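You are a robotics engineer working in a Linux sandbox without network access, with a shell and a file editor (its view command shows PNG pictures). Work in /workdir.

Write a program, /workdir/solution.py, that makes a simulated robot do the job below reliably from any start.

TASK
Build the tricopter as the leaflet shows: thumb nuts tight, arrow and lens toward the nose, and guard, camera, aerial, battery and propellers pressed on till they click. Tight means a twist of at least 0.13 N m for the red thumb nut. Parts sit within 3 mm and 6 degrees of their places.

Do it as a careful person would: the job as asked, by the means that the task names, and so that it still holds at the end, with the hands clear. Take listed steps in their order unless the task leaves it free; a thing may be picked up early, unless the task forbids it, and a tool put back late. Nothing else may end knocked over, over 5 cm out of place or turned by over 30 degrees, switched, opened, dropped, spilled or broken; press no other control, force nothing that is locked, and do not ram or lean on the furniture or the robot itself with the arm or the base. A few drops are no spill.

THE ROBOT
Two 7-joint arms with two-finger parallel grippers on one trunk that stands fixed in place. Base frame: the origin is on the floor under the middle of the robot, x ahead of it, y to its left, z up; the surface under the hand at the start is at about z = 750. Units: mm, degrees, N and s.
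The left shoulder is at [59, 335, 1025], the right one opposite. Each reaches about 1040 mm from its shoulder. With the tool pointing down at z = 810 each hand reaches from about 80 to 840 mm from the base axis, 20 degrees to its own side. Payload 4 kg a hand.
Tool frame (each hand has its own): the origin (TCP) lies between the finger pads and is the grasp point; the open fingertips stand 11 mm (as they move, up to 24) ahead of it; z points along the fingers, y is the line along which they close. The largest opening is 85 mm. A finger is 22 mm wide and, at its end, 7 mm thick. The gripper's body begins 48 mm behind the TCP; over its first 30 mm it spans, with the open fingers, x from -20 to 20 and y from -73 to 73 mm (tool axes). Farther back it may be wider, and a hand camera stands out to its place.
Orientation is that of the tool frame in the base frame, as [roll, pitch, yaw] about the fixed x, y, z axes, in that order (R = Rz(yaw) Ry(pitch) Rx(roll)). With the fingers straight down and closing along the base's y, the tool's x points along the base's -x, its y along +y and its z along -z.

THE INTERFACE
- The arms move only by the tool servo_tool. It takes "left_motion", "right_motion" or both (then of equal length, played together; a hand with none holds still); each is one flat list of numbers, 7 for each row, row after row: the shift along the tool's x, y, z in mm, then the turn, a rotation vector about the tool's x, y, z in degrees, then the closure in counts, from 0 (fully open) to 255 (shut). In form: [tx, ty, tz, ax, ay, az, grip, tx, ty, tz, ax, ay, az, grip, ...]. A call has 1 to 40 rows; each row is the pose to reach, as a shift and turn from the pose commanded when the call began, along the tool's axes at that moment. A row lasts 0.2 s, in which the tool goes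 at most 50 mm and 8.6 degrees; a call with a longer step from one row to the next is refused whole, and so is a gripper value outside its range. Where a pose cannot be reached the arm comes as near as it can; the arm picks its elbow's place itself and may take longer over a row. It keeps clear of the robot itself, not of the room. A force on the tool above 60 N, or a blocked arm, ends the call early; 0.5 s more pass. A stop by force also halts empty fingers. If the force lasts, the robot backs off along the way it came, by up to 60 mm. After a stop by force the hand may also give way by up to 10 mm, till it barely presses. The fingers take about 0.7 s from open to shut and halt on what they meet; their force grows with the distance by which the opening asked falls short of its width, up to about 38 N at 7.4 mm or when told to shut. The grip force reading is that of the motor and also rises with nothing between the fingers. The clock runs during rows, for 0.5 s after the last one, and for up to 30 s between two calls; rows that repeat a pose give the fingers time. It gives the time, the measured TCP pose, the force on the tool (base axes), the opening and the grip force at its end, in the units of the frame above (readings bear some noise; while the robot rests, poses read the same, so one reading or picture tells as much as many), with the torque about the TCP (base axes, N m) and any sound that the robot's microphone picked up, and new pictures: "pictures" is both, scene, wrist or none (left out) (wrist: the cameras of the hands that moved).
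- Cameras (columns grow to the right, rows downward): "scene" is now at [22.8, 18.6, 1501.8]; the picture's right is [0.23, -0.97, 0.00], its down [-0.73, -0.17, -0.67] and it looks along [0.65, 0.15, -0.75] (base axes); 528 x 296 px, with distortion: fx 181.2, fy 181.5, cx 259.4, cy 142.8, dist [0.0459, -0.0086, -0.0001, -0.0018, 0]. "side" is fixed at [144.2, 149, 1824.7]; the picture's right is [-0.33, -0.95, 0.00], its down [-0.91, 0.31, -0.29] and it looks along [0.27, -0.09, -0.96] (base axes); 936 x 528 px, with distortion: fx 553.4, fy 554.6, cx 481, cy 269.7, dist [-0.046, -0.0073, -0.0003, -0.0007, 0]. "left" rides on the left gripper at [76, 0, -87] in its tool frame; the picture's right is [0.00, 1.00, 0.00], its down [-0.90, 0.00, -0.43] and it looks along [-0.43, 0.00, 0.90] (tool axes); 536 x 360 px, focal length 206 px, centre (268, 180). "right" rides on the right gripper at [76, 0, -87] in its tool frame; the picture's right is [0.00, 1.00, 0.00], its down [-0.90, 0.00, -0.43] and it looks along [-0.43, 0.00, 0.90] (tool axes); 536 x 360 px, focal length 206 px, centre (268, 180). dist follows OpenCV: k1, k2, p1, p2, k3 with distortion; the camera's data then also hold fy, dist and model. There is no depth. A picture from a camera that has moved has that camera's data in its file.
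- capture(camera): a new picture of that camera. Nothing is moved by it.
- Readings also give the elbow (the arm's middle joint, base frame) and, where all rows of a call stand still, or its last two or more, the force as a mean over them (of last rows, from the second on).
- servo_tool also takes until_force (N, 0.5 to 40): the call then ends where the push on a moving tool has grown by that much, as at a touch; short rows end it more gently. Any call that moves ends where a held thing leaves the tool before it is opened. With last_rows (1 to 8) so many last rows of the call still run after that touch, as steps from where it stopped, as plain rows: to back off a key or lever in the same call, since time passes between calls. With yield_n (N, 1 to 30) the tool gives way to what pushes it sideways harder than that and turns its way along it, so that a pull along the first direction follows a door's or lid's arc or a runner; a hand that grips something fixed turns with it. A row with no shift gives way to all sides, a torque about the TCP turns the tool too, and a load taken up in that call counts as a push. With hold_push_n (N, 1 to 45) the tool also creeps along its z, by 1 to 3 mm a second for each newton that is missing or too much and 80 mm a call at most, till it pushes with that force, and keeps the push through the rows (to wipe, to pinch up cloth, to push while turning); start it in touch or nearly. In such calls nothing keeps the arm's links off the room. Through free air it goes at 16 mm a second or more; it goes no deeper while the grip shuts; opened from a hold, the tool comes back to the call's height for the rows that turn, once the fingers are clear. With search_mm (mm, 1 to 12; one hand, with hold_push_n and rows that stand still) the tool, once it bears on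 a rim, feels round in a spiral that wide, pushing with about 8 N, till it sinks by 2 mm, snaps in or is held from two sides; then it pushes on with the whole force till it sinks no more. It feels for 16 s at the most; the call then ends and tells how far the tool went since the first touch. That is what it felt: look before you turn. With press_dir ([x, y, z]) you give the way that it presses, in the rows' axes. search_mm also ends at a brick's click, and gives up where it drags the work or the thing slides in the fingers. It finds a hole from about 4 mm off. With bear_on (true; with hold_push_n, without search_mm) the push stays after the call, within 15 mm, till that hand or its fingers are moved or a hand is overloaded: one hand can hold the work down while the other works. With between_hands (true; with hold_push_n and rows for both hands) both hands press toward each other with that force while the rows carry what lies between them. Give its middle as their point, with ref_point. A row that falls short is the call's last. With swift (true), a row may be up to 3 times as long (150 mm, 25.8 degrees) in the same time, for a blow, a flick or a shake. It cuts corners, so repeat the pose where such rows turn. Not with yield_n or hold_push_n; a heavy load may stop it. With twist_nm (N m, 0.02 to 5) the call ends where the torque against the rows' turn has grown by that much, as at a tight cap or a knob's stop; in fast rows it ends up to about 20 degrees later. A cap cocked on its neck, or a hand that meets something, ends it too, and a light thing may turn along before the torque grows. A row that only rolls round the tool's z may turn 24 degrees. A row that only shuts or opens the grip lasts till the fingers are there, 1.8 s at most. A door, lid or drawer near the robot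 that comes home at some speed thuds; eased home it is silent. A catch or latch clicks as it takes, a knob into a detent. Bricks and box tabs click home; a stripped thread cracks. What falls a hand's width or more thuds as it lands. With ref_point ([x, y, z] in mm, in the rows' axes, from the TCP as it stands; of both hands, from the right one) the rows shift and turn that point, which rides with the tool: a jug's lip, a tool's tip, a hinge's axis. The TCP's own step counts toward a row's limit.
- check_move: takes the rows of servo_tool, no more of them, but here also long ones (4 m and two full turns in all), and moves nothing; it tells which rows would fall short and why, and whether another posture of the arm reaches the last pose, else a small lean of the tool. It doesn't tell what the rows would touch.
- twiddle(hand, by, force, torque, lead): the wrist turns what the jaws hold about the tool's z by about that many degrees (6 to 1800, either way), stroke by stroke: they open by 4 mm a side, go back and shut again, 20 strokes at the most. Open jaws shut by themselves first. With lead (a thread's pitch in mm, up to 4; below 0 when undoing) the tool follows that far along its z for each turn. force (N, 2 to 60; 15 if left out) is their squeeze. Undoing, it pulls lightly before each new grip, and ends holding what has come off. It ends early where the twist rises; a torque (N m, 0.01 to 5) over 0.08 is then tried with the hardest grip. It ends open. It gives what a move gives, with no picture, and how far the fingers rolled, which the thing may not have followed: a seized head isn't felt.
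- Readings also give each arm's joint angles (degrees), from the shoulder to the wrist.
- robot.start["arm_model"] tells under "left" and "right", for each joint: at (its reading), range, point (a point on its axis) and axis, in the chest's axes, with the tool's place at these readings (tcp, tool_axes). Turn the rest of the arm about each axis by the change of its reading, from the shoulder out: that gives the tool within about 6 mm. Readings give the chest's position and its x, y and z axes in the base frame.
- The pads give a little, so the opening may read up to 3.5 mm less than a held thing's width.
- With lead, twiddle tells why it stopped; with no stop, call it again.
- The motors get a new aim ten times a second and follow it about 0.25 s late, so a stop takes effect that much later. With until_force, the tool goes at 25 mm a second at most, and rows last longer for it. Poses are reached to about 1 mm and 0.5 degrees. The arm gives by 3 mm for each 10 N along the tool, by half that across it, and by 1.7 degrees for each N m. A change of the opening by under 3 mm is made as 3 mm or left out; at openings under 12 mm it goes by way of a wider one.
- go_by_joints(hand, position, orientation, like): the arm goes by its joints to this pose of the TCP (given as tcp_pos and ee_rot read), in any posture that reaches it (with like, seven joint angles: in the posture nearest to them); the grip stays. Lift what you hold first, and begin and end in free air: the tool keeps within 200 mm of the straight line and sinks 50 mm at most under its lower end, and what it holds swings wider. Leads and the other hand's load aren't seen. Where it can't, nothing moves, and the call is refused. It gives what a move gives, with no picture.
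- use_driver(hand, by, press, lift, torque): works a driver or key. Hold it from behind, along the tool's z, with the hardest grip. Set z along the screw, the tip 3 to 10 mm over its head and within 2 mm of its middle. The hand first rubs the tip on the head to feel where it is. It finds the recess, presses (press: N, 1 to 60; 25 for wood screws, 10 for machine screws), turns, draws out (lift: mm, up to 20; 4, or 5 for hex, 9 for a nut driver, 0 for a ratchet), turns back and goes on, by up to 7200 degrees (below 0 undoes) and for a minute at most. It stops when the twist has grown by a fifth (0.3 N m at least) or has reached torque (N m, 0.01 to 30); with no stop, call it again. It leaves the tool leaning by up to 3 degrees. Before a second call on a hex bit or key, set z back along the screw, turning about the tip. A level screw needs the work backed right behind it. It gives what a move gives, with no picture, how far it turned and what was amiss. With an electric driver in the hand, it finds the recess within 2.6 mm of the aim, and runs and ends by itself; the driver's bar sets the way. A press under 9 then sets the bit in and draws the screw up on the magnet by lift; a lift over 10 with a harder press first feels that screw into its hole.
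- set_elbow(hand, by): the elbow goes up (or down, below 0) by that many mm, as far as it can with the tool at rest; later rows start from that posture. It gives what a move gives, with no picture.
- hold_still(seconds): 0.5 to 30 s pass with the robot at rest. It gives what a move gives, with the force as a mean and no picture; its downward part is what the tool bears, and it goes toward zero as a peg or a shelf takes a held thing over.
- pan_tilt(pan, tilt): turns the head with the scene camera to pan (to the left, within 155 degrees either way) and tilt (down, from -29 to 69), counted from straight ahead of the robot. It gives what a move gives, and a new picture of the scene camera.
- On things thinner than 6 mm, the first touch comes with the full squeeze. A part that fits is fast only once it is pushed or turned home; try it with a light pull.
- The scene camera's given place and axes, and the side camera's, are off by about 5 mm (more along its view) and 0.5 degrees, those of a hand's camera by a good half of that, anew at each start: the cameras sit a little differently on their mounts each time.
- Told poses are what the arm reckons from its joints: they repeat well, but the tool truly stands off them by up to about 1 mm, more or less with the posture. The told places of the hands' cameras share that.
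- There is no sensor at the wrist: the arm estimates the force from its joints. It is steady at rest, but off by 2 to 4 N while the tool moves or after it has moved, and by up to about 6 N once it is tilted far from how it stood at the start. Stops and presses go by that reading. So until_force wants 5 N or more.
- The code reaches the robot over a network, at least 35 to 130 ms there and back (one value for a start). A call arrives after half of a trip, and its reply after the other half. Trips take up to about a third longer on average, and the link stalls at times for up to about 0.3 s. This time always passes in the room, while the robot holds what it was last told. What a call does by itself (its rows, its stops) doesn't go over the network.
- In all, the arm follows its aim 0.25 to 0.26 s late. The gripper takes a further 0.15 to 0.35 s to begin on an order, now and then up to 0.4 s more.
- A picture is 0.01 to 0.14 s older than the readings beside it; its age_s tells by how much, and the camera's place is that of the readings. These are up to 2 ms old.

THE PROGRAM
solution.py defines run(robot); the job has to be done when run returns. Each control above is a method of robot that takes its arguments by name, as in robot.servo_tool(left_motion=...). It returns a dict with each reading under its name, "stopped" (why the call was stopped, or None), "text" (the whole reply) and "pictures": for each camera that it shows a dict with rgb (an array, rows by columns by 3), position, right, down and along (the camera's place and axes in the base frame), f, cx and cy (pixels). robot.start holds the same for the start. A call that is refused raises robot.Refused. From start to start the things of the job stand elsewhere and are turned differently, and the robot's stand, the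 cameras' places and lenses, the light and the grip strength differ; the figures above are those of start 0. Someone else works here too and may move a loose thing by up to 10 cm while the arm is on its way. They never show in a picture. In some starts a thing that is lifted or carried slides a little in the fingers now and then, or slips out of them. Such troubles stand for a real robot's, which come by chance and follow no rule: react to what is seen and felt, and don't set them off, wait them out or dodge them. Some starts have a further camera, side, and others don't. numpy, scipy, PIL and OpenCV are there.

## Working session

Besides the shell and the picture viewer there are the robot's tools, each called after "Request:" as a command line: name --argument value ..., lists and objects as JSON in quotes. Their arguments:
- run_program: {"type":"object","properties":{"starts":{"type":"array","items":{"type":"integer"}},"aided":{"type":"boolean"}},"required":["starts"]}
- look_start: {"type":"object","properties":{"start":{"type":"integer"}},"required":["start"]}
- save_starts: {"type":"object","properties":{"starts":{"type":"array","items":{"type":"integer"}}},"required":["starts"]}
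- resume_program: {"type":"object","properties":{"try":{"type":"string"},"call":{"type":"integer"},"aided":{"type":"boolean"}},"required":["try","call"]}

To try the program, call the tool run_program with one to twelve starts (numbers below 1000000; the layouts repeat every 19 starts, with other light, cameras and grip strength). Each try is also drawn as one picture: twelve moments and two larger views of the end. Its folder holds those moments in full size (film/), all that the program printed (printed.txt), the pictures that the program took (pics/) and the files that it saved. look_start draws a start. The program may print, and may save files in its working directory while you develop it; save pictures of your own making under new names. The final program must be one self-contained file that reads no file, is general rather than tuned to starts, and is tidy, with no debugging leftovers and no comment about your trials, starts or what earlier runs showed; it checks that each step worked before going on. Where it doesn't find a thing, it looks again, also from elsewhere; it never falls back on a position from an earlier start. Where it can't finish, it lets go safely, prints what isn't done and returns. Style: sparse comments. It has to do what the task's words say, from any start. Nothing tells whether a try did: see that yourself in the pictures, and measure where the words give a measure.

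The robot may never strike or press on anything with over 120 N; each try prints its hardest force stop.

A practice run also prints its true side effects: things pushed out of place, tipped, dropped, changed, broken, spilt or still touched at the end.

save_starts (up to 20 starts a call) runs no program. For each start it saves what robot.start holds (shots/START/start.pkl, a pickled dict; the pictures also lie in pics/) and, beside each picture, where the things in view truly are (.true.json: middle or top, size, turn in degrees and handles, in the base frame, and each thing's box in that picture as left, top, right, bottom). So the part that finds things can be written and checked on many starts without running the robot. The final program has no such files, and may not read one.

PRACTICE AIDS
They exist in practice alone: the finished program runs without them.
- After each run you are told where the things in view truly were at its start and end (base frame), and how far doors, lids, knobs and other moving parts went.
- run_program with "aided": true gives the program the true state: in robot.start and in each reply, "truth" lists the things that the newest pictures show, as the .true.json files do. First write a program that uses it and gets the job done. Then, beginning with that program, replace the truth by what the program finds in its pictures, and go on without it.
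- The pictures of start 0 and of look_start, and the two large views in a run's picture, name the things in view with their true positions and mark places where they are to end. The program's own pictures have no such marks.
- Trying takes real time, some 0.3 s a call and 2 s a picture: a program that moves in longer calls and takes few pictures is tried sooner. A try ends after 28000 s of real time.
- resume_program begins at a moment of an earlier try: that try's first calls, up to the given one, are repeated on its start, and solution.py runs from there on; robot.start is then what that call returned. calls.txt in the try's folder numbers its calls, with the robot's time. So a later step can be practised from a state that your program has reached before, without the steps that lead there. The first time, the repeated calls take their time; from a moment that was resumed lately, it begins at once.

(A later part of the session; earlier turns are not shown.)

```bash
cd /workdir && cat src/f_hand.py src/g_plan.py
```

```text
# ---------------------------------------------------------------- moving

DOWN = np.diag([-1.0, 1.0, -1.0])


class Trouble(Exception):
    """A step did not go as it should."""


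class Slid(Trouble):
    """A part has moved in the fingers."""


class Lost(Trouble):
    """A part is not where it was last seen."""

    def __init__(self, text, part):
        super().__init__(text)
        self.part = part


def pointing(yaw, tilt=0.0):
    """Fingers down; at yaw 0 the camera is on the robot's side, and a tilt above 0 lowers it."""
    return turn(Z * yaw) @ turn(-Y * tilt) @ DOWN


def lean_and_yaw(T):
    axis = np.cross(-Z, T[:3, 2])
    lean = unit(axis) * np.degrees(np.arctan2(norm(axis), -T[2, 2]))
    return lean, heading((turn(-lean) @ T[:3, :3] @ DOWN)[:, 0])


def way_out(T):
    """Upward, as far as that runs along the finger pads."""
    return unit(Z - T[:3, 1] * T[2, 1])


def glide(start, goal, step, winding=None):
    """Poses from start to goal that ease in and out; winding is the rough turn about the vertical."""
    (lean0, yaw0), (lean1, yaw1) = lean_and_yaw(start), lean_and_yaw(goal)
    spin, shift = wrap(yaw1 - yaw0), goal[:3, 3] - start[:3, 3]
    if winding is not None:
        spin += 360 * round((winding - spin) / 360)
    rows = max(1, int(np.ceil(max(norm(shift) / step, (abs(spin) + norm(lean1 - lean0)) / 8))))
    speeds = np.r_[0.5, np.ones(rows - 1), 0.5]
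    return [pose(start[:3, 3] + s * shift, turn(lean0 + s * (lean1 - lean0)) @ pointing(yaw0 + s * spin))
            for s in np.cumsum(speeds) / rows]


class Hand:
    def __init__(self, robot, name):
        self.robot, self.name, self.side = robot, name, 1 if name == 'left' else -1
        start = robot.start
        chest = pose(start['chest position'], np.array(start['chest axes']).T)
        self.shoulder = apply(chest, start['arm_model'][name]['point'][1])
        self.mount, self.frame, self.grip = MOUNT, None, 0
        self.load, self.held, self.clicked, self.misses = None, None, False, []
        self.parking = pose((420, 400 * self.side, 950), pointing(60 * self.side))
        self.read(start)

    def read(self, reply):
        self.reply, self.stopped = reply, reply['stopped']
        rotation = Rotation.from_euler('xyz', reply[self.name + '_ee_rot'], degrees=True)
        self.T = pose(reply[self.name + '_tcp_pos'], rotation.as_matrix())
        self.force, self.twist = np.array(reply[self.name + '_wrist_force']), reply[self.name + '_wrist_torque'][2]
        self.opening, self.joints = reply[self.name + '_opening'], reply[self.name + '_joint angles']
        self.clicked |= any(sound in str(reply.get('heard')) for sound in ('snap', 'click'))
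        if self.load:
            self.load.T = self.T @ self.held

    def posture(self, T):
        """With the elbow up: the arm's stretch, and the wrist's swing, bend and roll, for one pose or many."""
        ahead = T[..., :3, 2]
        span = T[..., :3, 3] - 309.5 * ahead - self.shoulder
        stretch, out = norm(span), unit(span)
        along = np.minimum((stretch ** 2 + 420.7 ** 2 - 314.5 ** 2) / (2 * stretch), 420.7)[..., None]
        forearm = unit(span - out * along - unit(Z - out * out[..., 2:]) * np.sqrt(420.7 ** 2 - along ** 2))
        hinge = np.cross(ahead, forearm)
        roll = np.degrees(np.arctan2((hinge * T[..., :3, 0]).sum(-1), (hinge * T[..., :3, 1]).sum(-1)))
        return stretch, angle_between(hinge, np.cross(out, Z)), angle_between(forearm, ahead), self.side * roll

    def strain(self, T):
        """0 for an easy pose, more for an awkward one, and infinite for one out of reach."""
        stretch, swing, bend, roll = self.posture(T)
        other = self.parking[:2, 3] * [1, -1]
        apart = np.minimum(*(norm(T[..., :2, 3] - back * T[..., :2, 2] - other) for back in (0, 300)))
        shares = np.array([ramp(stretch, 670, 726) ** 2, ramp(stretch, 380, 300), ramp(swing, 65, 100),
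                           ramp(bend - swing / 8, 35, 18), ramp(bend, 100, 112), ramp(abs(roll), 130, 170),
                           ramp(apart, 280, 200)])
        strain = np.tensordot([2, 1, 2, 2, 2, 1.5, 2], shares, 1) + abs(roll) / 900
        for miss in self.misses:
            strain += 4 * ((norm(T[..., :3, 3] - miss[:3, 3]) < 70) & (norm(T[..., :3, :3] - miss[:3, :3]).max(-1) < 0.5))
        return np.where(shares.max(0) < 1, strain, np.inf)

    def winding(self, goal):
        """The turn about the vertical, on the way to goal, that keeps the wrist's roll within its range."""
        rolls = np.unwrap([self.joints[6], *self.posture(np.array(glide(self.T, goal, 30)))[3]], period=360)
        return wrap(lean_and_yaw(goal)[1] - lean_and_yaw(self.T)[1]) + self.side * (rolls[-1] - wrap(rolls[-1]))

    def straighten(self):
        """Bring the parked arm back to the posture that the plans take it to have."""
        with contextlib.suppress(self.robot.Refused):
            if self.joints[5] < 0 or abs(self.joints[4]) > 110 or not self.is_at(self.parking, 20, 10):
                angles = Rotation.from_matrix(self.parking[:3, :3]).as_euler('xyz', degrees=True)
                self.read(self.robot.go_by_joints(hand=self.name, position=self.parking[:3, 3].tolist(),
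                                                  orientation=angles.tolist(), like=[0, 20, 0, 105, 0, 55, 90]))
            if self.reply[self.name + '_elbow'][2] < self.shoulder[2] + 300:
                self.read(self.robot.set_elbow(hand=self.name, by=300))

    def send(self, rows, look=False, **options):
        motion = {self.name + '_motion': [float(value) for row in rows for value in (*row, self.grip)]}
        try:
            self.read(self.robot.servo_tool(**motion, pictures='wrist' if look else 'none', **options))
        except self.robot.Refused as refusal:
            raise Trouble(f'the {self.name} hand refused a move ({refusal})')
        return not self.stopped

    def play(self, poses, look=False, **options):
        """Go through the poses; False if the hand is stopped or falls far short."""
        while poses:
            if not self.is_at(poses[0], 60, 12):
                return False
            if not self.is_at(poses[0], 45, 8):
                poses = glide(self.T, poses[0], 40) + poses[1:]
            gaps = [inv(self.T) @ T for T in poses[:40]]
            gaps = list(itertools.takewhile(lambda gap: norm(turn_of(gap)) < 170, gaps))
            poses = poses[len(gaps):]
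            if not self.send([(*gap[:3, 3], *turn_of(gap)) for gap in gaps], look and not poses, **options):
                return False
        return True

    def roll(self, angle, step, advance=0.0):
        """Turn about the fingers' own axis."""
        shares = np.linspace(0, 1, max(1, int(np.ceil(abs(angle) / step))) + 1)[1:]
        return self.send([(0, 0, advance * share, 0, 0, angle * share) for share in shares])

    def is_at(self, T, shift=3.0, angle=2.0):
        gap = inv(self.T) @ T
        return norm(gap[:3, 3]) < shift and norm(turn_of(gap)) < angle

    def go(self, goal, step=10.0, rest=1, look=False, **options):
        """A short, straight move."""
        return self.play(glide(self.T, goal, step) + [goal] * rest, look, **options)

    def rise(self, height, step=10.0, **options):
        return self.go(shifted(self.T, Z * height), step, **options)

    def aim_fingers(self, opening):
        self.grip = float(np.clip(255 * (1 - opening / 85), 0, 255))

    def set_fingers(self, opening, look=False):
        self.aim_fingers(opening)
        self.play([self.T], look)

    def has(self, width):
        return -3.8 < self.opening - width < 1.5

    def picture(self):
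        """The hand camera's picture and lens, taken at rest."""
        if self.name not in (self.reply.get('pictures') or {}):
            self.play([self.T], look=True)
        picture = self.reply['pictures'][self.name]
        u, _, v = np.linalg.svd(np.c_[picture['right'], picture['down'], picture['along']])
        self.T = pose(picture['position'], u @ v) @ inv(MOUNT)
        return picture['rgb'], np.array([picture['f'], picture['cx'] - 0.5, picture['cy'] - 0.5])

    def view(self, origin=None):
        """What the hand's camera sees, in the base's frame or, given the identity, in the tool's."""
        rgb, lens = self.picture()
        tool = self.T if origin is None else origin
        return View(rgb, tool @ self.mount, lens, [(gripper(self.opening), tool, 1.5)])


# ---------------------------------------------------------------- planning

HOVER, STEEPEST = 42.0, 60.0
MAP_CORNER, MAP_SIZE = np.array([100, -750, TABLE]), (1100, 1500)
NUT_GRIP = 10.0  # fingertips above a nut's foot, to turn clear of the battery tray
# Room to the side and below, and what it costs to have less.
MARGINS = ((0.5, 1.0, np.inf), (1.5, 1.3, 1.2), (3, 1.6, 0.6), (5, 1.9, 0.3), (10, 2.2, 0.15))
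WRIST = (lifted(rectangle(35, 100, -45, 45), -78, -125), lifted(circle(0, 0, 48), -150, -340))


def surface_points(solids, pitch):
    points = []
    for solid in solids:
        for triangle in solid[ConvexHull(solid).simplices]:
            n = int(norm(triangle - np.roll(triangle, 1, 0)).max() / pitch) + 1
            points.append(np.array([(i, j, n - i - j) for i in range(n + 1) for j in range(n + 1 - i)]) @ triangle / n)
    points = np.vstack(points)
    return points[np.unique(np.rint(points / pitch * 1.3), axis=0, return_index=True)[1]]


@functools.cache
def hand_points(opening):
    """Points all over the fingers, the gripper, its camera and the wrist."""
    solids = gripper(opening).solids
    return np.vstack([*solids, surface_points(solids[:4], 3), surface_points(solids[4:], 8), wrist_points()])


@functools.cache
def wrist_points():
    return surface_points(WRIST, 18)


@functools.cache
def part_points(kind):
    return np.vstack([kind.shape.corners, surface_points(kind.shape.solids, 3)])


def height_map(things):
    """How high things stand over the table, by the millimetre."""
    height = np.zeros(MAP_SIZE, np.float32)
    solids = [apply(T, solid) - MAP_CORNER for shape, T, _ in things for solid in shape.solids]
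    for solid in sorted(solids, key=lambda solid: solid[:, 2].max()):
        corners = np.int32(np.rint(solid[:, 1::-1] * 8))
        cv2.fillConvexPoly(height, cv2.convexHull(corners), float(solid[:, 2].max()), shift=3)
    return height


def map_points(pitch):
    return grid(*(np.arange(pitch // 2, size, pitch) for size in MAP_SIZE)) + MAP_CORNER


class Relief:
    """The height map, grown by each of the margins; what is unknown is taken to be high."""

    def __init__(self, things, unknown):
        height, self.layers = height_map(things), np.empty((*MAP_SIZE, len(MARGINS) + 1), np.float16)
        for k, (side, below, _) in enumerate(MARGINS):
            disc = norm(grid(*[np.arange(-int(side), int(side) + 1)] * 2)) <= side
            self.layers[..., k] = cv2.dilate(height, np.uint8(disc)) + below
        self.layers[..., -1] = np.uint8(unknown) * 65
        self.free = (height == 0) & ~unknown

    def at(self, points):
        cells = np.clip(np.rint(points - MAP_CORNER)[..., :2].astype(int), 0, np.array(MAP_SIZE) - 1)
        return self.layers[cells[..., 0], cells[..., 1]] + np.float32([TABLE])

    def cost(self, points):
        """What it costs to come straight down to these points (or to each set of them)."""
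        short = (self.at(points) > points[..., 2:]).any(-2)
        return np.where(short, [cost for _, _, cost in MARGINS] + [0.3], 0).sum(-1)

    def lack(self, points):
        """How much higher the points must be to pass over everything with room to spare."""
        return (self.at(points)[..., -2:].max(-1) + 12 - points[..., 2]).max()


class Grasps:
    """All ways to grip a kind of part: the tool's poses in the part's frame, the widths, and how poor each is."""

    def __init__(self, kind):
        self.kind, found = kind, []
        for hold in kind.holds:
            x0, x1, z0, z1 = hold.face
            face = grid(np.arange(x0, x1 + 0.1), np.arange(z0 + 0.25, z1, 0.5)).reshape(-1, 3)[:, [0, 2, 1]]
            for pitch in range(-180, 180, 15):
                R = turn(Y * pitch) @ DOWN
                tips = grid(hold.aim + np.arange(-12, 12.1, 3), np.arange(z0 - 6, z1 + 7, 2.0 if pitch else 1.0))
                tips = tips.reshape(-1, 3)[:, [0, 2, 1]]
                across, _, along = np.moveaxis((face - tips[:, None]) @ R, -1, 0)
                contact = ramp(np.minimum(11 - abs(across), -along), 0, 4) * (along > -30)
                total = contact.sum(1) + 1e-9
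                firm = total / (min(x1 - x0 + 1, 16) * 2 * min(z1 - z0, 9))
                costs = (2 * ramp(firm, 1, 0) + 0.04 * abs(contact @ face[:, 0] / total - hold.aim)
                         + 0.06 * abs((contact * across).sum(1) / total) + 0.02 * abs(tips[:, 2] - (z0 + z1) / 2))
                for tip, cost in zip(tips[firm > 0.25], costs[firm > 0.25]):
                    T = hold.frame @ pose(tip - R[:, 2] * finger_reach(hold.width), R)
                    found += [(T @ flat(0, 0, 0, yaw), hold.width, cost, hold.spare)
                              for yaw in (0, 180)[:1 + (kind.period == 360)]]
        self.poses, self.widths, self.costs, self.spare = map(np.array, zip(*found))

    @functools.cache
    def fits(self, index):
        """Whether the hand touches the part with its pads alone."""
        points = apply(self.poses[index], hand_points(self.widths[index] + 3))
        points = points[norm(points - self.kind.shape.centre) < self.kind.shape.radius + 1]
        return self.kind.shape.distance(np.eye(4), points).min() > 0.8


grasps_of = functools.cache(Grasps)


def pad_corners(widths):
    """The corners of the two fingertips, for each width."""
    corners = np.array([(x, side, y * side) for x in (-11, 0, 11) for side in (-1, 1) for y in (0, 7.5)])
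    x, y, z = np.broadcast_arrays(corners[:, 0], corners[:, 1] * widths[:, None] / 2 + corners[:, 2],
                                  finger_reach(widths)[:, None])
    return np.stack([x, y, z], -1)


class Stand:
    """A part at one place, and what each grasp of it costs there. gap: how far each open finger is off the part."""

    def __init__(self, hands, kind, T, relief, gap, fitting=False, spare=False):
        self.kind, self.T, self.relief, self.gap = kind, T, relief, gap
        self.grasps, self.known = grasps_of(kind), {}
        turned = T @ kind.turns
        upward = np.einsum('sj,gjk->gsk', turned[:, 2, :3], self.grasps.poses[:, :3, :3])
        tilt = np.degrees(np.arccos(np.clip(-upward[..., 2], -1, 1)))
        askew, usable = abs(upward[..., 1]), ~self.grasps.spare[:, None] | spare
        g, s = np.nonzero((tilt < STEEPEST + 3) & (askew < (0.72 if kind.period else 0.14)) & usable)
        tools = turned[s] @ self.grasps.poses[g]
        pads = np.einsum('nij,npj->npi', tools[:, :3, :3], pad_corners(self.grasps.widths[g])) + tools[:, None, :3, 3]
        tips = relief.cost(pads)
        g, s, tools, pads, tips = (a[np.isfinite(tips)] for a in (g, s, tools, pads, tips))
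        own = ((tilt[g, s] / 30) ** 2 * (0.8 if fitting else 0.4) + ramp(-tools[:, 2, 0], 0, 0.5) * (0.3 + fitting)
               + 3 * askew[g, s])
        if fitting and kind is NUT:
            off_axis = norm(tools[:, :2, 3] - T[:2, 3]) + tilt[g, s]
            own[(off_axis > 2) | (pads[:, 0, 2] < T[2, 3] + NUT_GRIP - 0.5)] = np.inf
        above = tools + pose(Z * HOVER) - np.eye(4)
        self.turned, self.tips = turned, np.full(tilt.shape, np.inf)
        self.tips[g, s] = tips
        self.strain = np.full((len(hands), *tilt.shape), np.inf)
        self.strain[:, g, s] = [np.maximum(hand.strain(tools), hand.strain(above)) + own for hand in hands]
        self.bounds = (self.strain + self.tips).min(-1)
        self.least = (self.bounds + self.grasps.costs).min()

    def room(self, g, s):
        if (g, s) not in self.known:
            width = self.grasps.widths[g]
            points = np.r_[hand_points(width), hand_points(width + 2 * self.gap)]
            self.known[g, s] = self.relief.cost(apply(self.turned[s] @ self.grasps.poses[g], points))
        return self.known[g, s]

    def best(self, h, g, limit):
        """The cost of grasp g for hand h, and the part's pose (of its like ones) that goes with it."""
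        best, bounds = (np.inf, None), self.strain[h, g] + self.tips[g]
        for s in np.argsort(bounds):
            if bounds[s] >= min(best[0], limit):
                break
            best = min(best, (self.strain[h, g, s] + self.room(g, s), self.turned[s]), key=lambda item: item[0])
        return best


Move = collections.namedtuple('Move', 'cost hand grasp width start goal')


def best_move(hands, source, target, limit=12.0, extra=0.0):
    """The cheapest way to carry a part from one stand to another; extra is a surcharge by hand and grasp."""
    grasps, best = source.grasps, None
    own = grasps.costs + extra + np.zeros((len(hands), 1))
    bounds = own + source.bounds + target.bounds
    for h, g in zip(*np.unravel_index(np.argsort(bounds, axis=None), bounds.shape)):
        if bounds[h, g] >= limit:
            break
        if not grasps.fits(g):
            continue
        late, goal = target.best(h, g, limit - own[h, g] - source.bounds[h, g])
        early, start = source.best(h, g, limit - own[h, g] - late)
        if own[h, g] + early + late < limit:
            best = Move(own[h, g] + early + late, hands[h], grasps.poses[g], grasps.widths[g], start, goal)
            limit = best.cost - 0.05
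    return best


def route(hand, goal, points, relief, step):
    """Poses that take the hand up, across and down, drawn back toward the robot where that is the lower way."""
    best, winding = (np.inf, None), hand.winding(goal)
    for pull in (0, 70, 140, 210):
        ends = [shifted(T, Z * np.clip(relief.lack(apply(T, points)), 0, 90)) for T in (hand.T, goal)]
        bends = [shifted(T, -X * np.clip(T[0, 3] - 420, 0, pull)) for T in ends]
        legs = [(ends[0], bends[0], 0), (*bends, winding), (bends[1], ends[1], 0)]
        across = np.array([T for a, b, spin in legs for T in glide(a, b, 15, spin)])
        rise = max(0, max(relief.lack(apply(T, points)) for T in across))
        across[:, 2, 3] += rise
        cost = rise + 0.1 * pull + 10 * (hand.posture(across)[0] > 728).sum()
        if cost < best[0]:
            up = [(shifted(a, Z * rise), shifted(b, Z * rise), spin) for a, b, spin in legs]
            best = cost, [(hand.T, up[0][0], 0), *up]
        if best[0] < 0.1 * pull + 7:
            break
    poses = [T for a, b, spin in best[1] if abs(a - b).max() > 0.02 or abs(spin) > 180 for T in glide(a, b, step, spin)]
    return poses + glide(best[1][-1][1], goal, 12)


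def clutter(views, things):
    """Where no view shows the bare table, nor a known thing."""
    points, known = map_points(4), np.uint8(height_map(things)[2::4, 2::4] > 0)
    bare = cv2.dilate(known, np.ones((11, 11))) > 0
    for view in views:
        plain = view.ink_map(INKS.index('table')) * view.mask() * (view.edge_maps().max(0) < 0.4)
        bare |= (view.spread(plain, points) > 0.5) & (norm(points - view.eye) < 560)
    unknown = cv2.morphologyEx(np.uint8(~bare), cv2.MORPH_OPEN, np.ones((4, 4)))
    return cv2.resize(unknown, MAP_SIZE[::-1], interpolation=cv2.INTER_NEAREST) > 0


def free_spots(relief, kind, near):
    """A few places with room for a part, in easy reach of both hands."""
    spots, room = map_points(10), cv2.distanceTransform(np.uint8(relief.free), cv2.DIST_L2, 5)[5::10, 5::10]
    away = norm((spots - [500, 0, TABLE]) * [1.5, 1, 0])
    score = np.minimum(room, kind.shape.radius + 40) - 0.2 * np.maximum(away - 150, 0) - 0.02 * norm(spots - near)
    score[room < kind.shape.radius + 8] = -np.inf
    for _ in range(5):
        best = np.unravel_index(score.argmax(), score.shape)
        if np.isfinite(score[best]):
            yield spots[best]
            score[norm(spots - spots[best]) < 70] = -np.inf
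```

```bash
cd /workdir && cat src/h_bench.py
```

```text
# ---------------------------------------------------------------- the bench

class Part:
    def __init__(self, kind, T, score=1.0):
        self.kind, self.T, self.score, self.examined = kind, T, score, False
        self.seat, self.clicked, self.fast, self.fallen = None, False, False, False


class Bench:
    """What stands on the table, as far as the hands have seen it, and their ways over it."""

    def __init__(self, robot):
        self.robot, self.hands = robot, [Hand(robot, name) for name in ('left', 'right')]
        self.frame, self.leaflet, self.parts, self.surveys = None, None, [], 0
        self.unknown = np.zeros(MAP_SIZE, bool)

    def things(self, *without):
        fixed = [] if self.frame is None else [(FRAME.shape, self.frame, 1.0), (LEAFLET, self.leaflet, 1.0)]
        return fixed + [(part.kind.shape, part.T, 1.0) for part in self.parts if part not in without]

    def move_frame(self, T):
        for part in self.parts:
            if part.seat:
                part.T = T @ inv(self.frame) @ part.T
        self.frame = T

    def loose(self, kind=None):
        return [part for part in self.parts if not part.seat and kind in (None, part.kind)]

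    def relief(self, *without, more=()):
        return Relief(self.things(*without) + list(more), self.unknown)

    def travel(self, hand, goal, look=False):
        """Up, across and down to goal, with the other hand out of the way."""
        for other in self.hands:
            if other is not hand and not other.is_at(other.parking, 20, 10):
                self.park(other)
        self.cross(hand, goal, look)

    def park(self, hand):
        try:
            self.cross(hand, hand.parking)
        except Trouble:
            hand.rise(max(1, hand.parking[2, 3] - hand.T[2, 3]))
        hand.straighten()

    def cross(self, hand, goal, look=False):
        part, opening = hand.load, hand.opening
        points = np.r_[hand_points(round(opening)), hand_points(round(85 * (1 - hand.grip / 255)))]
        if part:
            points = np.r_[points, apply(hand.held, part_points(part.kind))]
        poses = route(hand, goal, points, self.relief(part), 25 if part else 40)
        arrived = hand.play(poses + [goal] * (1 + 3 * look), look)
        if part and not hand.has(opening):
            raise Lost(f'the {part.kind.name} slipped', part)
        if not arrived or not hand.is_at(goal, 6, 4):
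            hand.misses += [] if hand.stopped else [goal]
            raise Trouble(f'the {hand.name} hand fell short on its way ({hand.stopped})')

    def shoot(self, hand, T):
        hand.aim_fingers(85)
        self.travel(hand, T, look=True)
        return *hand.picture(), hand.T

    def vantage(self, hand, point, yaws, distance=160):
        """The easiest pose, with one of these yaws, from which the hand's camera has the point in plain sight."""
        relief, options = self.relief(), []
        for yaw, tilt in itertools.product(yaws, (0, -15, 15, -30, 30)):
            R = pointing(yaw, tilt)
            T = pose(point - R @ (MOUNT[:3, 3] + distance * unit([-0.36, 0, 1])), R)
            lack = max(0, relief.lack(apply(T, hand_points(85))))
            options.append((hand.strain(shifted(T, Z * lack)) + abs(tilt) / 20 + lack / 20, shifted(T, Z * lack)))
        return min(options, key=lambda option: option[0])

    def shots_around(self, hand, point):
        """Close shots of a point from up to three sides, one by one."""
        for yaw in (90, 0, -90):
            cost, T = self.vantage(hand, point, np.array([0, -20, 20]) + yaw * hand.side)
            if np.isfinite(cost):
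                yield self.shoot(hand, T)

    def views_around(self, point):
        hand = min(self.hands, key=lambda hand: norm(point[:2] - hand.shoulder[:2] * [1, 0.3]))
        return (hand.view() for _ in self.shots_around(hand, point))

    def survey(self):
        """Each hand's shots of its side of the table; later surveys add shots from other places."""
        places = [(590, y, 90) for y in (76, 226, 376)]
        if self.surveys:
            places += [(x, 120 + 180 * (self.surveys % 2), 0) for x in (400, 550, 700)]
        self.surveys += 1
        return {hand: [self.shoot(hand, pose((x, y * hand.side, 923), pointing(yaw * hand.side))) for x, y, yaw in places]
                for hand in self.hands}

    def set_up(self, shots):
        """Calibrate the hands' cameras, and find the frame and the leaflet."""
        for hand, own in shots.items():
            pictures = [self.robot.start['pictures'][hand.name]['rgb']] + [rgb for rgb, _, _ in own]
            hand.mount = inv(calibrate([View(rgb, MOUNT, own[0][1]) for rgb in pictures]).T) @ MOUNT
            LOG('rough', drift_of(hand.mount, MOUNT))  #DEV
        views = views_of(shots)
        fits = find(FRAME, views[::3] if self.surveys == 1 else views, 1, [], np.array([650, 0, TABLE]), 250)
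        if not fits or fits[0].score < 0.4:
            raise Trouble('the frame was not found')
        self.frame, self.leaflet = fits[0].T, find_leaflet(views, fits[0].T).T
        for hand in self.hands:
            hand.frame = self.frame
        for hand in self.hands[::-1]:
            close = list(self.shots_around(hand, apply(self.frame, (30, 0, 3))))
            hand.mount, hand.frame = calibrate_finely(close, hand.mount, self.frame)
            self.frame = hand.frame

    def take_stock(self):
        shots = self.survey()
        if self.frame is None:
            self.set_up(shots)
        views, middle, blocks = views_of(shots), np.array([600, 0, TABLE]), self.loose(BLOCK)
        self.parts = [part for part in self.parts if part.seat or part.fallen]
        for part in self.parts:
            part.examined = False
        for kind in KINDS:
            count = kind.count - sum(part.kind is kind for part in self.parts)
            if count:
                fits = find(kind, views, count, self.things(), middle, 560)
                LOG('stock', kind.name, [(round(f.score, 2), *f.T[:3, 3].round(), round(yaw_of(f.T))) for f in fits])  #DEV
                self.parts += [Part(kind, fit.T, fit.score) for fit in fits]
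            if kind is BOARD:
                raised = [board.T for board in self.loose(BOARD) if board.T[2, 3] > TABLE + 5 and lean_of(board.T) < 9]
                self.parts += blocks or [Part(BLOCK, flat(*T[:2, 3], TABLE, yaw_of(T))) for T in raised]
        self.unknown = clutter(views, self.things())

    def around(self, part):
        """All things but the part and what it stands on."""
        return self.things(part, *(self.loose(BLOCK) if part.kind is BOARD else ()))

    def examine(self, part, lost=False):
        """Look for the part from several sides, near where it was last seen; whether it was found."""
        spot = np.r_[apply(part.T, part.kind.anchor)[:2], TABLE + 5]
        views, others = list(self.views_around(spot)), self.around(part)
        best = lying = (find(part.kind, views, 1, others, spot, 130) or [Fit(part.T)])[0]
        if views and (lost or part.fallen or lying.score < 0.5):
            fallen = find_fallen(part.kind, views, others, part.T)
            best = fallen if fallen.score > max(0.4, lying.score + 0.08) else lying
            EXAMINED(self, part, views, others, lying, fallen)  #DEV
        LOG('examine', part.kind.name, round(best.score, 2), best.T[:3, 3] - part.T[:3, 3], round(wrap(yaw_of(best.T) - yaw_of(part.T))), round(lean_of(best.T)), 'FALLEN' * (best is not lying))  #DEV
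        for view in views:  #DEV
            SHOW('examine', view, [(part.kind.shape, best.T)], others)  #DEV
        found, part.fallen = best.score > 0.35, best is not lying
        part.examined = found and not (part.fallen and norm(best.T[:2, 3] - part.T[:2, 3]) > 60)
        if found:
            part.T, part.score = best.T, 1.0
        return found

    def relocate(self, part, view):
        """Find the part again in a close view."""
        kind, others = part.kind, self.around(part)
        spot = apply(part.T, kind.anchor)
        near = refine(kind.shape, part.T, [view], LYING, others)
        fits = [near]
        if near.score < 0.7:
            fits += fits_at(view, kind, spot, others)
        if max(fit.score for fit in fits) < 0.65:
            fits += find(kind, [view], 1, others, spot, 130)
        best = max(fits, key=lambda fit: fit.score + (0.2 if part.examined else 0.08) * (fit is near))
        LOG('relocate', kind.name, [round(f.score, 2) for f in fits], round(best.edges, 2), 'moved', best.T[:3, 3] - part.T[:3, 3], round(wrap(yaw_of(best.T) - yaw_of(part.T)), 1), 'z', round(best.T[2, 3], 2))  #DEV
        SHOW('pick', view, [(kind.shape, best.T)], others)  #DEV
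        stayed = alike(kind, part.T, best.T, 4, 8)
        if best.score < (0.25 if stayed else 0.45):
            raise Lost(f'the {kind.name} is not where it was', part)
        part.T, part.examined = best.T, part.examined and stayed
        return stayed


def views_of(shots):
    return [View(rgb, T @ hand.mount, lens, [(gripper(85), T, 2.0)]) for hand in shots for rgb, lens, T in shots[hand]]
```

```bash
cd /workdir && cat src/i_job.py
```

```text
# ---------------------------------------------------------------- handling

AS_TAKEN, FIRM, FREE = (1.5, 0.3, 0.3, 0.3, 0.3, 0.5), (0.4, 0.3, 0.5, 0.3, 0.4, 0.5), (2, 0.5, 5, 2, 10, 2)
PITCH, THREAD = 0.8, 2150  # of the studs: mm a turn, and degrees from the tip to the plate


class Handling(Bench):
    """Taking parts, setting them down and putting them on the frame."""

    def filled(self, seat):
        return next((part for part in self.parts if part.seat is seat), None)

    def done(self, seat):
        return any(part.seat is seat and part.fast for part in self.parts)

    def arm_under(self, seat):
        return self.filled(min(STEPS[0], key=lambda other: abs(wrap(yaw_of(other.T) - yaw_of(seat.T)))))

    def place_of(self, seat):
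        """Where the part belongs; a propeller goes by its motor arm."""
        arm = seat.kind is PROPELLER and self.arm_under(seat)
        return arm.T @ inv(arm.seat.T) @ seat.T if arm else self.frame @ seat.T

    def to_come(self, before=None):
        """The parts that are yet to be fitted (ahead of the step with that seat), as things in their places."""
        steps = itertools.takewhile(lambda step: not any(seat is before for seat in step), STEPS)
        return [(seat.kind.shape, self.place_of(seat), 1.0) for step in steps for seat in step if not self.filled(seat)]

    def fetch(self, part, move):
        """Take the part; False if a close look shows that it calls for a new plan."""
        hand, before = move.hand, part.T
        LOG('fetch', part.kind.name, hand.name, 'cost', round(move.cost, 1), 'tip', apply(move.grasp, [0, 0, finger_reach(move.width)]), 'at', part.T[:3, 3])  #DEV
        out = way_out(move.start @ move.grasp)
        hand.aim_fingers(move.width + 8)
        self.travel(hand, shifted(move.start @ move.grasp, out * HOVER), look=True)
        if not self.relocate(part, hand.view()):
            return False
        part.T = part.T @ inv(before) @ move.start
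        goal = part.T @ move.grasp
        if not (hand.go(shifted(goal, out * (HOVER - 8)), 8, rest=0) and hand.go(goal, 5, until_force=9)):
            hand.go(shifted(goal, out * HOVER))
            raise Trouble(f'the fingers met something by the {part.kind.name}')
        hand.set_fingers(0, look=True)
        LOG(' shut: op', hand.opening, 'of', move.width, 'err', hand.T[:3, 3] - goal[:3, 3], 'f', hand.force, hand.reply[hand.name + '_gripper_force'])  #DEV
        if not hand.has(move.width):
            self.let_go(hand, move.width + 8)
            raise Lost(f'missed the {part.kind.name}', part)
        view = hand.view(np.eye(4))
        held = inv(hand.T) @ part.T
        fit = refine(part.kind.shape, held, [view], AS_TAKEN)
        LOG(' taken', round(fit.edges, 2), round(fit.colour, 2), fit.count, drift_of(fit.T, held))  #DEV
        SHOW('taken', view, [(part.kind.shape, fit.T)])  #DEV
        hand.load, hand.held = part, toward(held, fit)
        return True

    def check_hold(self, hand):
        """See that the part still sits in the fingers as it did."""
        shape, view = hand.load.kind.shape, hand.view(np.eye(4))
        pad = pose(Z * (finger_reach(hand.opening) - 4))
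        tipped = [pad @ pose(rotation=turn(Y * pitch)) @ inv(pad) @ hand.held for pitch in range(-40, 41, 4)]
        firm = refine(shape, hand.held, [view], FIRM)
        starts = [hand.held, *scan(view, shape, tipped, 14, axes=[Z])]
        free = max((refine(shape, T, [view], FREE) for T in starts), key=lambda fit: fit.edges)
        LOG(' hold', round(firm.edges, 2), firm.count, drift_of(firm.T, hand.held), 'free', round(free.edges, 2), drift_of(free.T, hand.held), 'op', hand.opening)  #DEV
        gap = norm(view.project(apply(free.T, shape.edges[:, :3])) - view.project(apply(firm.T, shape.edges[:, :3])))
        slid = free.edges > max(firm.edges + 0.15, 0.55) and free.count > 0.7 * firm.count and gap.mean() > 1.5
        SHOW('hold', view, [(shape, (free if slid else firm).T)])  #DEV
        before, hand.held = hand.held, free.T if slid else toward(hand.held, firm)
        hand.load.T = hand.T @ hand.held
        if slid and not alike(hand.load.kind, before, hand.held, 1.5, 3):
            raise Slid(f'the {hand.load.kind.name} slid in the fingers')

    def let_go(self, hand, opening):
        hand.load = None
        hand.set_fingers(opening)
        hand.go(shifted(hand.T, way_out(hand.T) * HOVER), 8, look=True)

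    def set_down(self, hand, T, steady=True):
        """Carry the held part to a free place, and leave it there; if it is not steady, see how it settles."""
        part = hand.load
        self.travel(hand, shifted(T @ inv(hand.held), Z * 20), look=True)
        with contextlib.suppress(Slid):
            self.check_hold(hand)
        hand.go(shifted(T @ inv(hand.held), Z * 20), 4)
        hand.go(shifted(T @ inv(hand.held), -Z), 2.5, until_force=7)
        LOG(' set down', part.T[:3, 3] - T[:3, 3], hand.stopped, hand.force)  #DEV
        if part.T[2, 3] > T[2, 3] + 9:
            self.unknown |= height_map([(BLOCK.shape, T @ np.diag([3, 3, 1, 1]), 0)]) > 0
            raise Trouble(f'something lies where the {part.kind.name} was to go')
        self.let_go(hand, hand.opening + 8)
        part.T, part.fallen = T, False
        if not steady:
            raise Lost(f'the {part.kind.name} was left to settle', part)
        self.relocate(part, hand.view())

    def put_down(self, hand):
        """Set the held part down, as nearly the right way up as the hand can tilt it."""
        part, options = hand.load, []
        kind, relief = part.kind, self.relief(part, more=self.to_come())
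        lean, yaw = lean_and_yaw(min((rest @ spin @ inv(hand.held) for rest in kind.table_rests for spin in kind.turns),
                                     key=lambda tool: tool[2, 2]))
        level = pose(rotation=turn(unit(lean) * min(norm(lean), STEEPEST)) @ pointing(yaw))
        points = np.r_[hand_points(round(hand.opening)), hand_points(round(hand.opening) + 8)]
        foot, tips = apply(level @ hand.held, kind.shape.corners)[:, 2].min(), apply(level, points)[:, 2].min()
        level = shifted(level @ hand.held, Z * (TABLE - min(foot, tips - 1)))
        for spot, yaw in itertools.product(free_spots(relief, kind, part.T[:3, 3]), range(0, 360, 30)):
            T = flat(0, 0, 0, yaw) @ level
            T = shifted(T, (spot - apply(T, kind.shape.centre)) * (X + Y))
            tool = T @ inv(hand.held)
            cost = min(20, hand.strain(tool)) + min(9, relief.cost(apply(shifted(tool, 3 * Z), points)))
            options.append((cost + norm(turn_of(inv(hand.T) @ tool)) / 300 + norm(spot - part.T[:3, 3]) / 300, T))
        steady = norm(lean) < STEEPEST + 5 and foot < tips + 2
        self.set_down(hand, min(options, key=lambda option: option[0])[1], steady)

    def locate(self, hand, seat):
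        """Fit what is built so far, or the motor arm that a propeller goes on, to the hand's view."""
        view = hand.view()
        if seat.kind is PROPELLER:
            arm = self.arm_under(seat)
            fit = refine(ARM.shape, arm.T, [view], (1, 1, 0.5, 0.2, 0.2, 1), self.things(arm))
            LOG(' arm', round(fit.edges, 2), fit.count, drift_of(fit.T, arm.T), fit.spread)  #DEV
            SHOW('arm', view, [(ARM.shape, fit.T), (seat.kind.shape, hand.load.T)], self.things(arm, hand.load))  #DEV
            arm.T = toward(arm.T, fit)
            return
        built, firm = Shape(), [part for part in self.parts if part.seat and part.kind not in (ARM, PROPELLER)]
        built.add(FRAME.shape, np.eye(4))
        for part in firm:
            built.add(part.kind.shape, inv(self.frame) @ part.T)
        fit = refine(built.done(), self.frame, [view], (1, 1, 0.5, 0.2, 0.2, 0.7), self.things(*firm)[1:],
                     (3, 2, 1.5, 1.5), flat(*self.frame[:2, 3], TABLE, yaw_of(self.frame)))
        LOG(' frame', round(fit.edges, 2), fit.count, drift_of(fit.T, self.frame), fit.spread[[0, 1, 2, 5]])  #DEV
        SHOW('frame', view, [(built, fit.T), (seat.kind.shape, hand.load.T)], self.things(hand.load, *firm)[1:])  #DEV
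        T = toward(self.frame, fit)
        hand.frame = flat(*T[:3, 3], yaw_of(T))
        self.move_frame(hand.frame)

    def line_up(self, hand, seat, spin):
        """Bring the held part right over its seat; gives the tool's pose with the part home."""
        for _ in range(3):
            self.check_hold(hand)
            self.locate(hand, seat)
            home = self.place_of(seat) @ spin @ inv(hand.held)
            over = shifted(home, Z * (seat.entry + 12))
            LOG(' off', over[:3, 3] - hand.T[:3, 3], turn_of(over @ inv(hand.T)))  #DEV
            if hand.is_at(over, 1.0, 1.0):
                break
            hand.go(over, 3, rest=2, look=True)
        return home

    def insert(self, hand, seat, home):
        """Lower the held part over its pins, feeling for them if need be; whether it went on."""
        allowed = {NUT: 7.5, BATTERY: 5.2}.get(seat.kind, 3.5 if seat.click else 2.5)
        hand.go(shifted(home, Z * (seat.entry + 4)), 4)
        hand.go(shifted(home, Z * -1.5), 1.5, until_force=7)
        LOG(' insert', seat.name, 'err', hand.T[:3, 3] - home[:3, 3], hand.force, (hand.stopped or '')[:60], SAY(hand))  #DEV
        if allowed < hand.T[2, 3] - home[2, 3] < seat.entry + 4:
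            hand.play([hand.T] * 8, hold_push_n=8, search_mm=3, press_dir=(-hand.T[2, :3]).tolist())
            LOG(' search', 'err', hand.T[:3, 3] - home[:3, 3], hand.force, (hand.stopped or '')[:90], SAY(hand))  #DEV
            if hand.T[2, 3] - home[2, 3] > allowed:
                hand.go(shifted(hand.T, Z * (home[2, 3] - 1.5 - hand.T[2, 3])), 1.5, until_force=7)
                LOG(' on', 'err', hand.T[:3, 3] - home[:3, 3], hand.force, (hand.stopped or '')[:60], SAY(hand))  #DEV
        return hand.T[2, 3] - home[2, 3] <= allowed

    def press(self, hand, force):
        """Push straight down with that force, unless it has clicked already; whether it has."""
        if not hand.clicked:
            start = hand.T  #DEV
            push = np.clip(force - hand.force[2], 6, 40)
            hand.rise(-2 - 0.75 * push, 2, until_force=push)
            LOG(' press', force, 'went', hand.T[:3, 3] - start[:3, 3], hand.force, (hand.stopped or '')[:60], SAY(hand), hand.clicked)  #DEV
        return hand.clicked

    def plan_press(self, part):
        """The hand, and its pose, that best sets its shut fingertips on top of a part."""
        top = apply(part.T, Z * part.kind.shape.corners[:, 2].max()) + Z * finger_reach(0)
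        relief, options = self.relief(part), []
        for hand, yaw in itertools.product(self.hands, range(0, 360, 15)):
            T = pose(top, pointing(yaw))
            cost = max(hand.strain(T), hand.strain(shifted(T, Z * HOVER))) + relief.cost(apply(T, hand_points(0)))
            options.append((cost + 0.5 * hand.is_at(hand.parking, 20, 10) + norm(turn_of(inv(hand.T) @ T)) / 400, hand, T))
        return min(options, key=lambda option: option[0])

    def press_home(self, part):
        """Press a part that sits on its seat till it clicks."""
        cost, hand, tips = self.plan_press(part)
        LOG('press home', part.seat.name, hand.name, round(cost, 1), round(lean_and_yaw(tips)[1]))  #DEV
        if not np.isfinite(cost):
            raise Trouble(f'no way to press the {part.seat.name}')
        tips = hand.frame @ inv(self.frame) @ tips
        hand.aim_fingers(0)
        self.travel(hand, shifted(tips, Z * 17))
        hand.clicked = False
        hand.go(shifted(tips, Z * -2), 2, until_force=7)
        part.clicked = self.press(hand, 30) or part.clicked or self.press(hand, 42)
        hand.rise(HOVER, 8, look=True)
        part.fast = part.clicked or self.sits_well(hand, part, 1.5)
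        if not part.fast:
            seat, part.seat = part.seat, None
            raise Lost(f'the {seat.name} does not click', part)

    def screw_down(self, hand, seat, thread):
        """Turn the held nut, stroke by stroke, till it keeps holding against the hardest grip; whether it did."""
        width, yaw = hand.opening, lean_and_yaw(hand.T)[1] + 30
        x, y, foot = self.place_of(seat)[:3, 3]
        # How low the hand may follow the nut is judged both by sight and by where the nut bears.
        height = hand.T[2, 3]
        lowest = height - (hand.load.T[2, 3] - foot + PITCH * thread / 360) / 2 - 0.55
        hand.load, turned, slips, held_back = None, 0, 0, 0
        for sweep in [150] + [180] * int((thread - 350) / 180) + [90] * 14:
            if turned:
                hand.go(pose((x, y, height), pointing(yaw)), 3, rest=0)
                hand.set_fingers(0)
            gripped, advance = hand.has(width), np.clip(height - lowest, 0, PITCH * sweep / 360)
            if gripped:
                hand.roll(sweep, 20 if sweep > 90 else 7, advance)
            turned, height, twist, slipped = turned + sweep, height - advance, hand.twist, not hand.has(width)
            LOG('  stroke', turned, 'err', hand.T[:3, 3] - [x, y, lowest], 'f', hand.force, 'op', hand.opening, 'j7', hand.joints[6], hand.stopped, SAY(hand))  #DEV
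            hand.set_fingers(width + 8)
            LOG('   twist', round(twist - hand.twist, 2))  #DEV
            if slipped:
                slips, height = slips + 1, height - 0.3
            if gripped and turned > thread:
                held_back = max(0, held_back + (0.08 if slipped else min(twist - hand.twist - 0.03, 0.15)))
            if held_back > 0.3 or slips > 3:
                break
            hand.roll(-((yaw - lean_and_yaw(hand.T)[1] + 90) % 360 - 90), 20)
        return held_back > 0.3

    def sits_well(self, hand, part, play=2.8):
        """Whether the hand's view, or else one from another side, shows the part in its seat."""
        for view in itertools.chain([hand.view()], self.views_around(apply(part.T, part.kind.anchor))):
            fit = refine(part.kind.shape, part.T, [view], (1, 1, 2, 2, 2, 2), self.things(part))
            LOG(' seated', round(fit.edges, 2), round(fit.colour, 2), fit.count, drift_of(fit.T, part.T), fit.spread[:3])  #DEV
            SHOW('seated', view, [(part.kind.shape, fit.T)], self.things(part))  #DEV
            if fit.edges > 0.45 and fit.count > 20 and alike(part.kind, part.T, fit.T, play, 1.5 * play):
                return True
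        return False

    def fit(self, hand, move, seat):
        """Put the held part on its seat and make it fast."""
        part, spin = hand.load, flat(0, 0, 0, yaw_of(inv(self.place_of(seat)) @ move.goal))
        self.move_frame(hand.frame)
        self.travel(hand, shifted(self.place_of(seat) @ spin @ inv(hand.held), Z * (seat.entry + 12)), look=True)
        hand.clicked = False
        for _ in range(3):
            home = self.line_up(hand, seat, spin)
            went_on = self.insert(hand, seat, home)
            if not hand.has(move.width):
                raise Lost(f'the {seat.name} slipped', part)
            if went_on or hand.clicked:
                break
            hand.go(shifted(hand.T, Z * (home[2, 3] + seat.entry + 12 - hand.T[2, 3])), 4, rest=2, look=True)
        else:
            raise Trouble(f'the {seat.name} does not go on')
        tight = seat.kind is NUT and self.screw_down(hand, seat, THREAD)
        part.clicked = seat.click and self.press(hand, 25)
        LOG(' done', seat.name, 'err', hand.T[:3, 3] - home[:3, 3], 'clicked', part.clicked, 'tight', tight)  #DEV
        self.let_go(hand, move.width + 5)
        part.T, part.seat = self.place_of(seat) @ spin, seat
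        # The battery is held by one end, so it also gets a press on its middle.
        part.fast = not seat.click or part.clicked and seat.kind is not BATTERY
        if not (tight or part.clicked or seat.kind is not NUT and self.sits_well(hand, part, 6 if seat.click else 2.8)):
            part.seat, part.fast = None, False
            raise Lost(f'the {seat.name} is not home', part)

    def tighten(self, nut, seat):
        """Go on turning a nut that sits on its stud."""
        stand = Stand(self.hands, NUT, flat(*nut.T[:3, 3]), self.relief(nut), 4, fitting=True)
        move, nut.T = best_move(self.hands, stand, stand), stand.T
        if not move:
            raise Trouble(f'no way to turn the {seat.name}')
        if self.fetch(nut, move):
            self.move_frame(move.hand.frame)
            thread = np.clip((nut.T[2, 3] - self.place_of(seat)[2, 3]) / PITCH * 360, 0, THREAD)
            tight = self.screw_down(move.hand, seat, thread)
            self.let_go(move.hand, move.width + 5)
            nut.T = self.place_of(seat)
            if not (tight or self.sits_well(move.hand, nut, 1.5)):
                raise Lost(f'the {seat.name} is not home', nut)
            nut.seat, nut.fast = seat, True


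# ---------------------------------------------------------------- the job

class Job(Handling):
    def source(self, part):
        return Stand(self.hands, part.kind, part.T, self.relief(part), 4, spare=part.fallen)

    def target(self, seat, *without):
        relief = self.relief(*without, more=self.to_come(seat))
        return Stand(self.hands, seat.kind, self.place_of(seat), relief, 2.5, fitting=True)

    def plan(self, source, target, limit=12.0):
        parked = np.array([[hand.is_at(hand.parking, 20, 10)] for hand in self.hands])
        return best_move(self.hands, source, target, limit, 0.3 * parked)

    def hemmed_in(self, part):
        """Whether the finished tricopter would leave the fingers too little room to take the part."""
        stand = Stand(self.hands, part.kind, part.T, self.relief(*self.loose(), more=self.to_come()), 4)
        return part.kind is not BLOCK and not best_move(self.hands, stand, stand, 6)

    def in_the_way(self, seat):
        """Loose things that lie where this part is to go, or so near that they could not be taken later."""
        points = apply(self.place_of(seat), part_points(seat.kind))
        points[:, 2] = np.minimum(points[:, 2], TABLE + 6)
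        gaps = {part: part.kind.shape.distance(shifted(part.T, Z * (TABLE - part.T[2, 3]) * (part.kind is BOARD)),
                                               points).min() for part in self.loose()}
        return [part for part in sorted(gaps, key=lambda part: (part.kind is BLOCK, gaps[part]))
                if gaps[part] < 4 or seat.kind is ARM and gaps[part] < 35 and self.hemmed_in(part)]

    def plan_rest(self, part, seat):
        """A move to a free spot from which the part can well be taken to its seat; and the cost of the two."""
        kind, best = part.kind, (np.inf, None)
        source, target = self.source(part), self.target(seat, *self.loose())
        relief = self.relief(part, more=self.to_come())
        fair = 1.5 + 0.5 * source.least + target.least
        for spot, rest in itertools.product(free_spots(relief, kind, part.T[:3, 3]), kind.table_rests):
            for yaw in range(0, kind.period or 1 if rest[2, 2] > 0.9 else 360, 45):
                T = flat(0, 0, TABLE, yaw_of(part.T) + yaw) @ rest
                T = shifted(T, (spot - apply(T, kind.shape.centre)) * (X + Y))
                middle = Stand(self.hands, kind, T, relief, 4, spare=part.fallen)
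                second = best_move(self.hands, middle, target, min(12, best[0]))
                first = second and self.plan(source, middle, min(12, 2 * (best[0] - second.cost)))
                if first:
                    best = 0.5 * first.cost + second.cost, first
                if best[0] < fair:
                    return best
        return best

    def plan_nudge(self, block):
        """The shortest move that takes the block clear; it is not turned."""
        relief, source = self.relief(block, more=self.to_come()), self.source(block)
        for reach, angle in itertools.product(range(10, 41, 5), range(0, 360, 20)):
            T = shifted(block.T, reach * turn(Z * angle) @ X)
            if relief.cost(apply(shifted(T, Z * 3), part_points(BLOCK))) == 0:
                move = self.plan(source, Stand(self.hands, BLOCK, T, self.relief(block), 4))
                if move:
                    return move
        return None

    def shift(self, part, move):
        if self.fetch(part, move):
            self.set_down(move.hand, move.goal)

    def turn_over(self, part):
        """Take a part that no one move can set upright, and tilt it as far as may be."""
        source = self.source(part)
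        tilt = np.degrees(np.arccos(np.clip(-source.grasps.poses[:, 2, 2], -1, 1)))
        move = best_move(self.hands, source, source, 40, 0.02 * tilt + 0.25 * np.maximum(tilt - STEEPEST, 0))
        if not move:
            raise Trouble(f'no way to take the {part.kind.name}')
        if self.fetch(part, move):
            self.put_down(move.hand)

    def put_aside(self, part):
        seats = [seat for step in STEPS for seat in step if seat.kind is part.kind and not self.filled(seat)]
        move = self.plan_nudge(part) if part.kind is BLOCK else self.plan_rest(part, seats[0])[1]
        if move:
            self.shift(part, move)
        elif part.fallen:
            self.turn_over(part)
        else:
            raise Trouble(f'no way to move the {part.kind.name} aside')

    def rescue(self, part):
        """Deal with a part that does not lie as parts do on the table."""
        if not part.examined:
            if not self.examine(part):
                raise Trouble(f'the {part.kind.name} is not where it was')
            return
        for seat in STEPS[2] if part.kind is NUT else ():
            if not self.filled(seat) and alike(NUT, shifted(self.place_of(seat), 2 * Z), part.T, 5, 12):
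                return self.tighten(part, seat)
        self.put_aside(part)

    def advance(self, seats):
        """One move toward filling the seats: fit a part, or first put one where it is better placed."""
        kind, options = seats[0].kind, []
        parts, unpressed = self.loose(kind), [part for part in map(self.filled, seats) if part]
        for part in self.loose():
            if part.fallen:
                return self.rescue(part)
        if unpressed:
            return self.press_home(unpressed[0])
        if not parts:
            raise Trouble(f'no {kind.name} in sight')
        for part in parts:
            if (kind in (PLATE, BOARD, CAMERA) or part.score < 0.5) and not (part.examined or self.examine(part)):
                raise Trouble(f'the {kind.name} is not where it was')
            if part.fallen:
                return
        sources = [self.source(part) for part in parts]
        for seat in seats:
            blocking = self.in_the_way(seat)
            target = self.target(seat, *blocking)
            for part, source in zip(parts, sources):
                move, others = self.plan(source, target), [other for other in blocking if other is not part]
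                options.append(((move.cost if move else 12) + 3 * len(others), move, part, seat, others, target))
        _, move, part, seat, others, target = min(options, key=lambda option: option[0])
        if others:
            return self.put_aside(others[0])
        if not move or move.cost > target.least + 3:
            cost, aside = self.plan_rest(part, seat)
            if aside and (not move or cost + 1.5 < move.cost):
                return self.shift(part, aside)
        if not move:
            raise Trouble(f'no way to take the {kind.name}')
        if self.fetch(part, move):
            self.fit(move.hand, move, seat)

    def free_hands(self):
        for hand in self.hands:
            if hand.load and hand.opening > 1.5:
                self.put_down(hand)
            hand.load = None

    def recover(self, trouble):
        self.free_hands()
        if isinstance(trouble, Slid) or isinstance(trouble, Lost) and self.examine(trouble.part, lost=True):
            return
        for hand in self.hands if trouble else ():
            self.park(hand)
        self.take_stock()

    def fill(self, step):
        """Fit one more part of the step, in spite of troubles; False if they keep coming."""
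        seats, trouble, seen = [seat for seat in step if not self.done(seat)], None, collections.Counter()
        for _ in range(24):
            try:
                if trouble or not self.parts:
                    self.recover(trouble)
                CHECKPOINT(self)  #DEV
                trouble = None
                self.advance(seats)
            except Trouble as new:
                trouble = new
                seen[str(trouble)] += 1
                print(trouble)
                LOG('TROUBLE', type(trouble).__name__, trouble)  #DEV
            if any(map(self.done, seats)):
                return True
            if seen[str(trouble)] > 3:
                break
        return False

    def build(self):
        for step in STEPS:
            while not all(map(self.done, step)):
                if not self.fill(step):
                    return

    def withdraw(self):
        """Let go of whatever is held, and take the hands clear."""
        for _ in range(3):
            with contextlib.suppress(Trouble):
                self.free_hands()
                for hand in self.hands:
                    self.park(hand)
                return


def run(robot):
    job = Job(robot)
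    job = RESUME(job)  #DEV
    try:
        job.build()
    finally:
        job.withdraw()
        missing = [seat.name for step in STEPS for seat in step if not job.done(seat)]
        print('not done: ' + ', '.join(missing) if missing else 'the tricopter is built')
```

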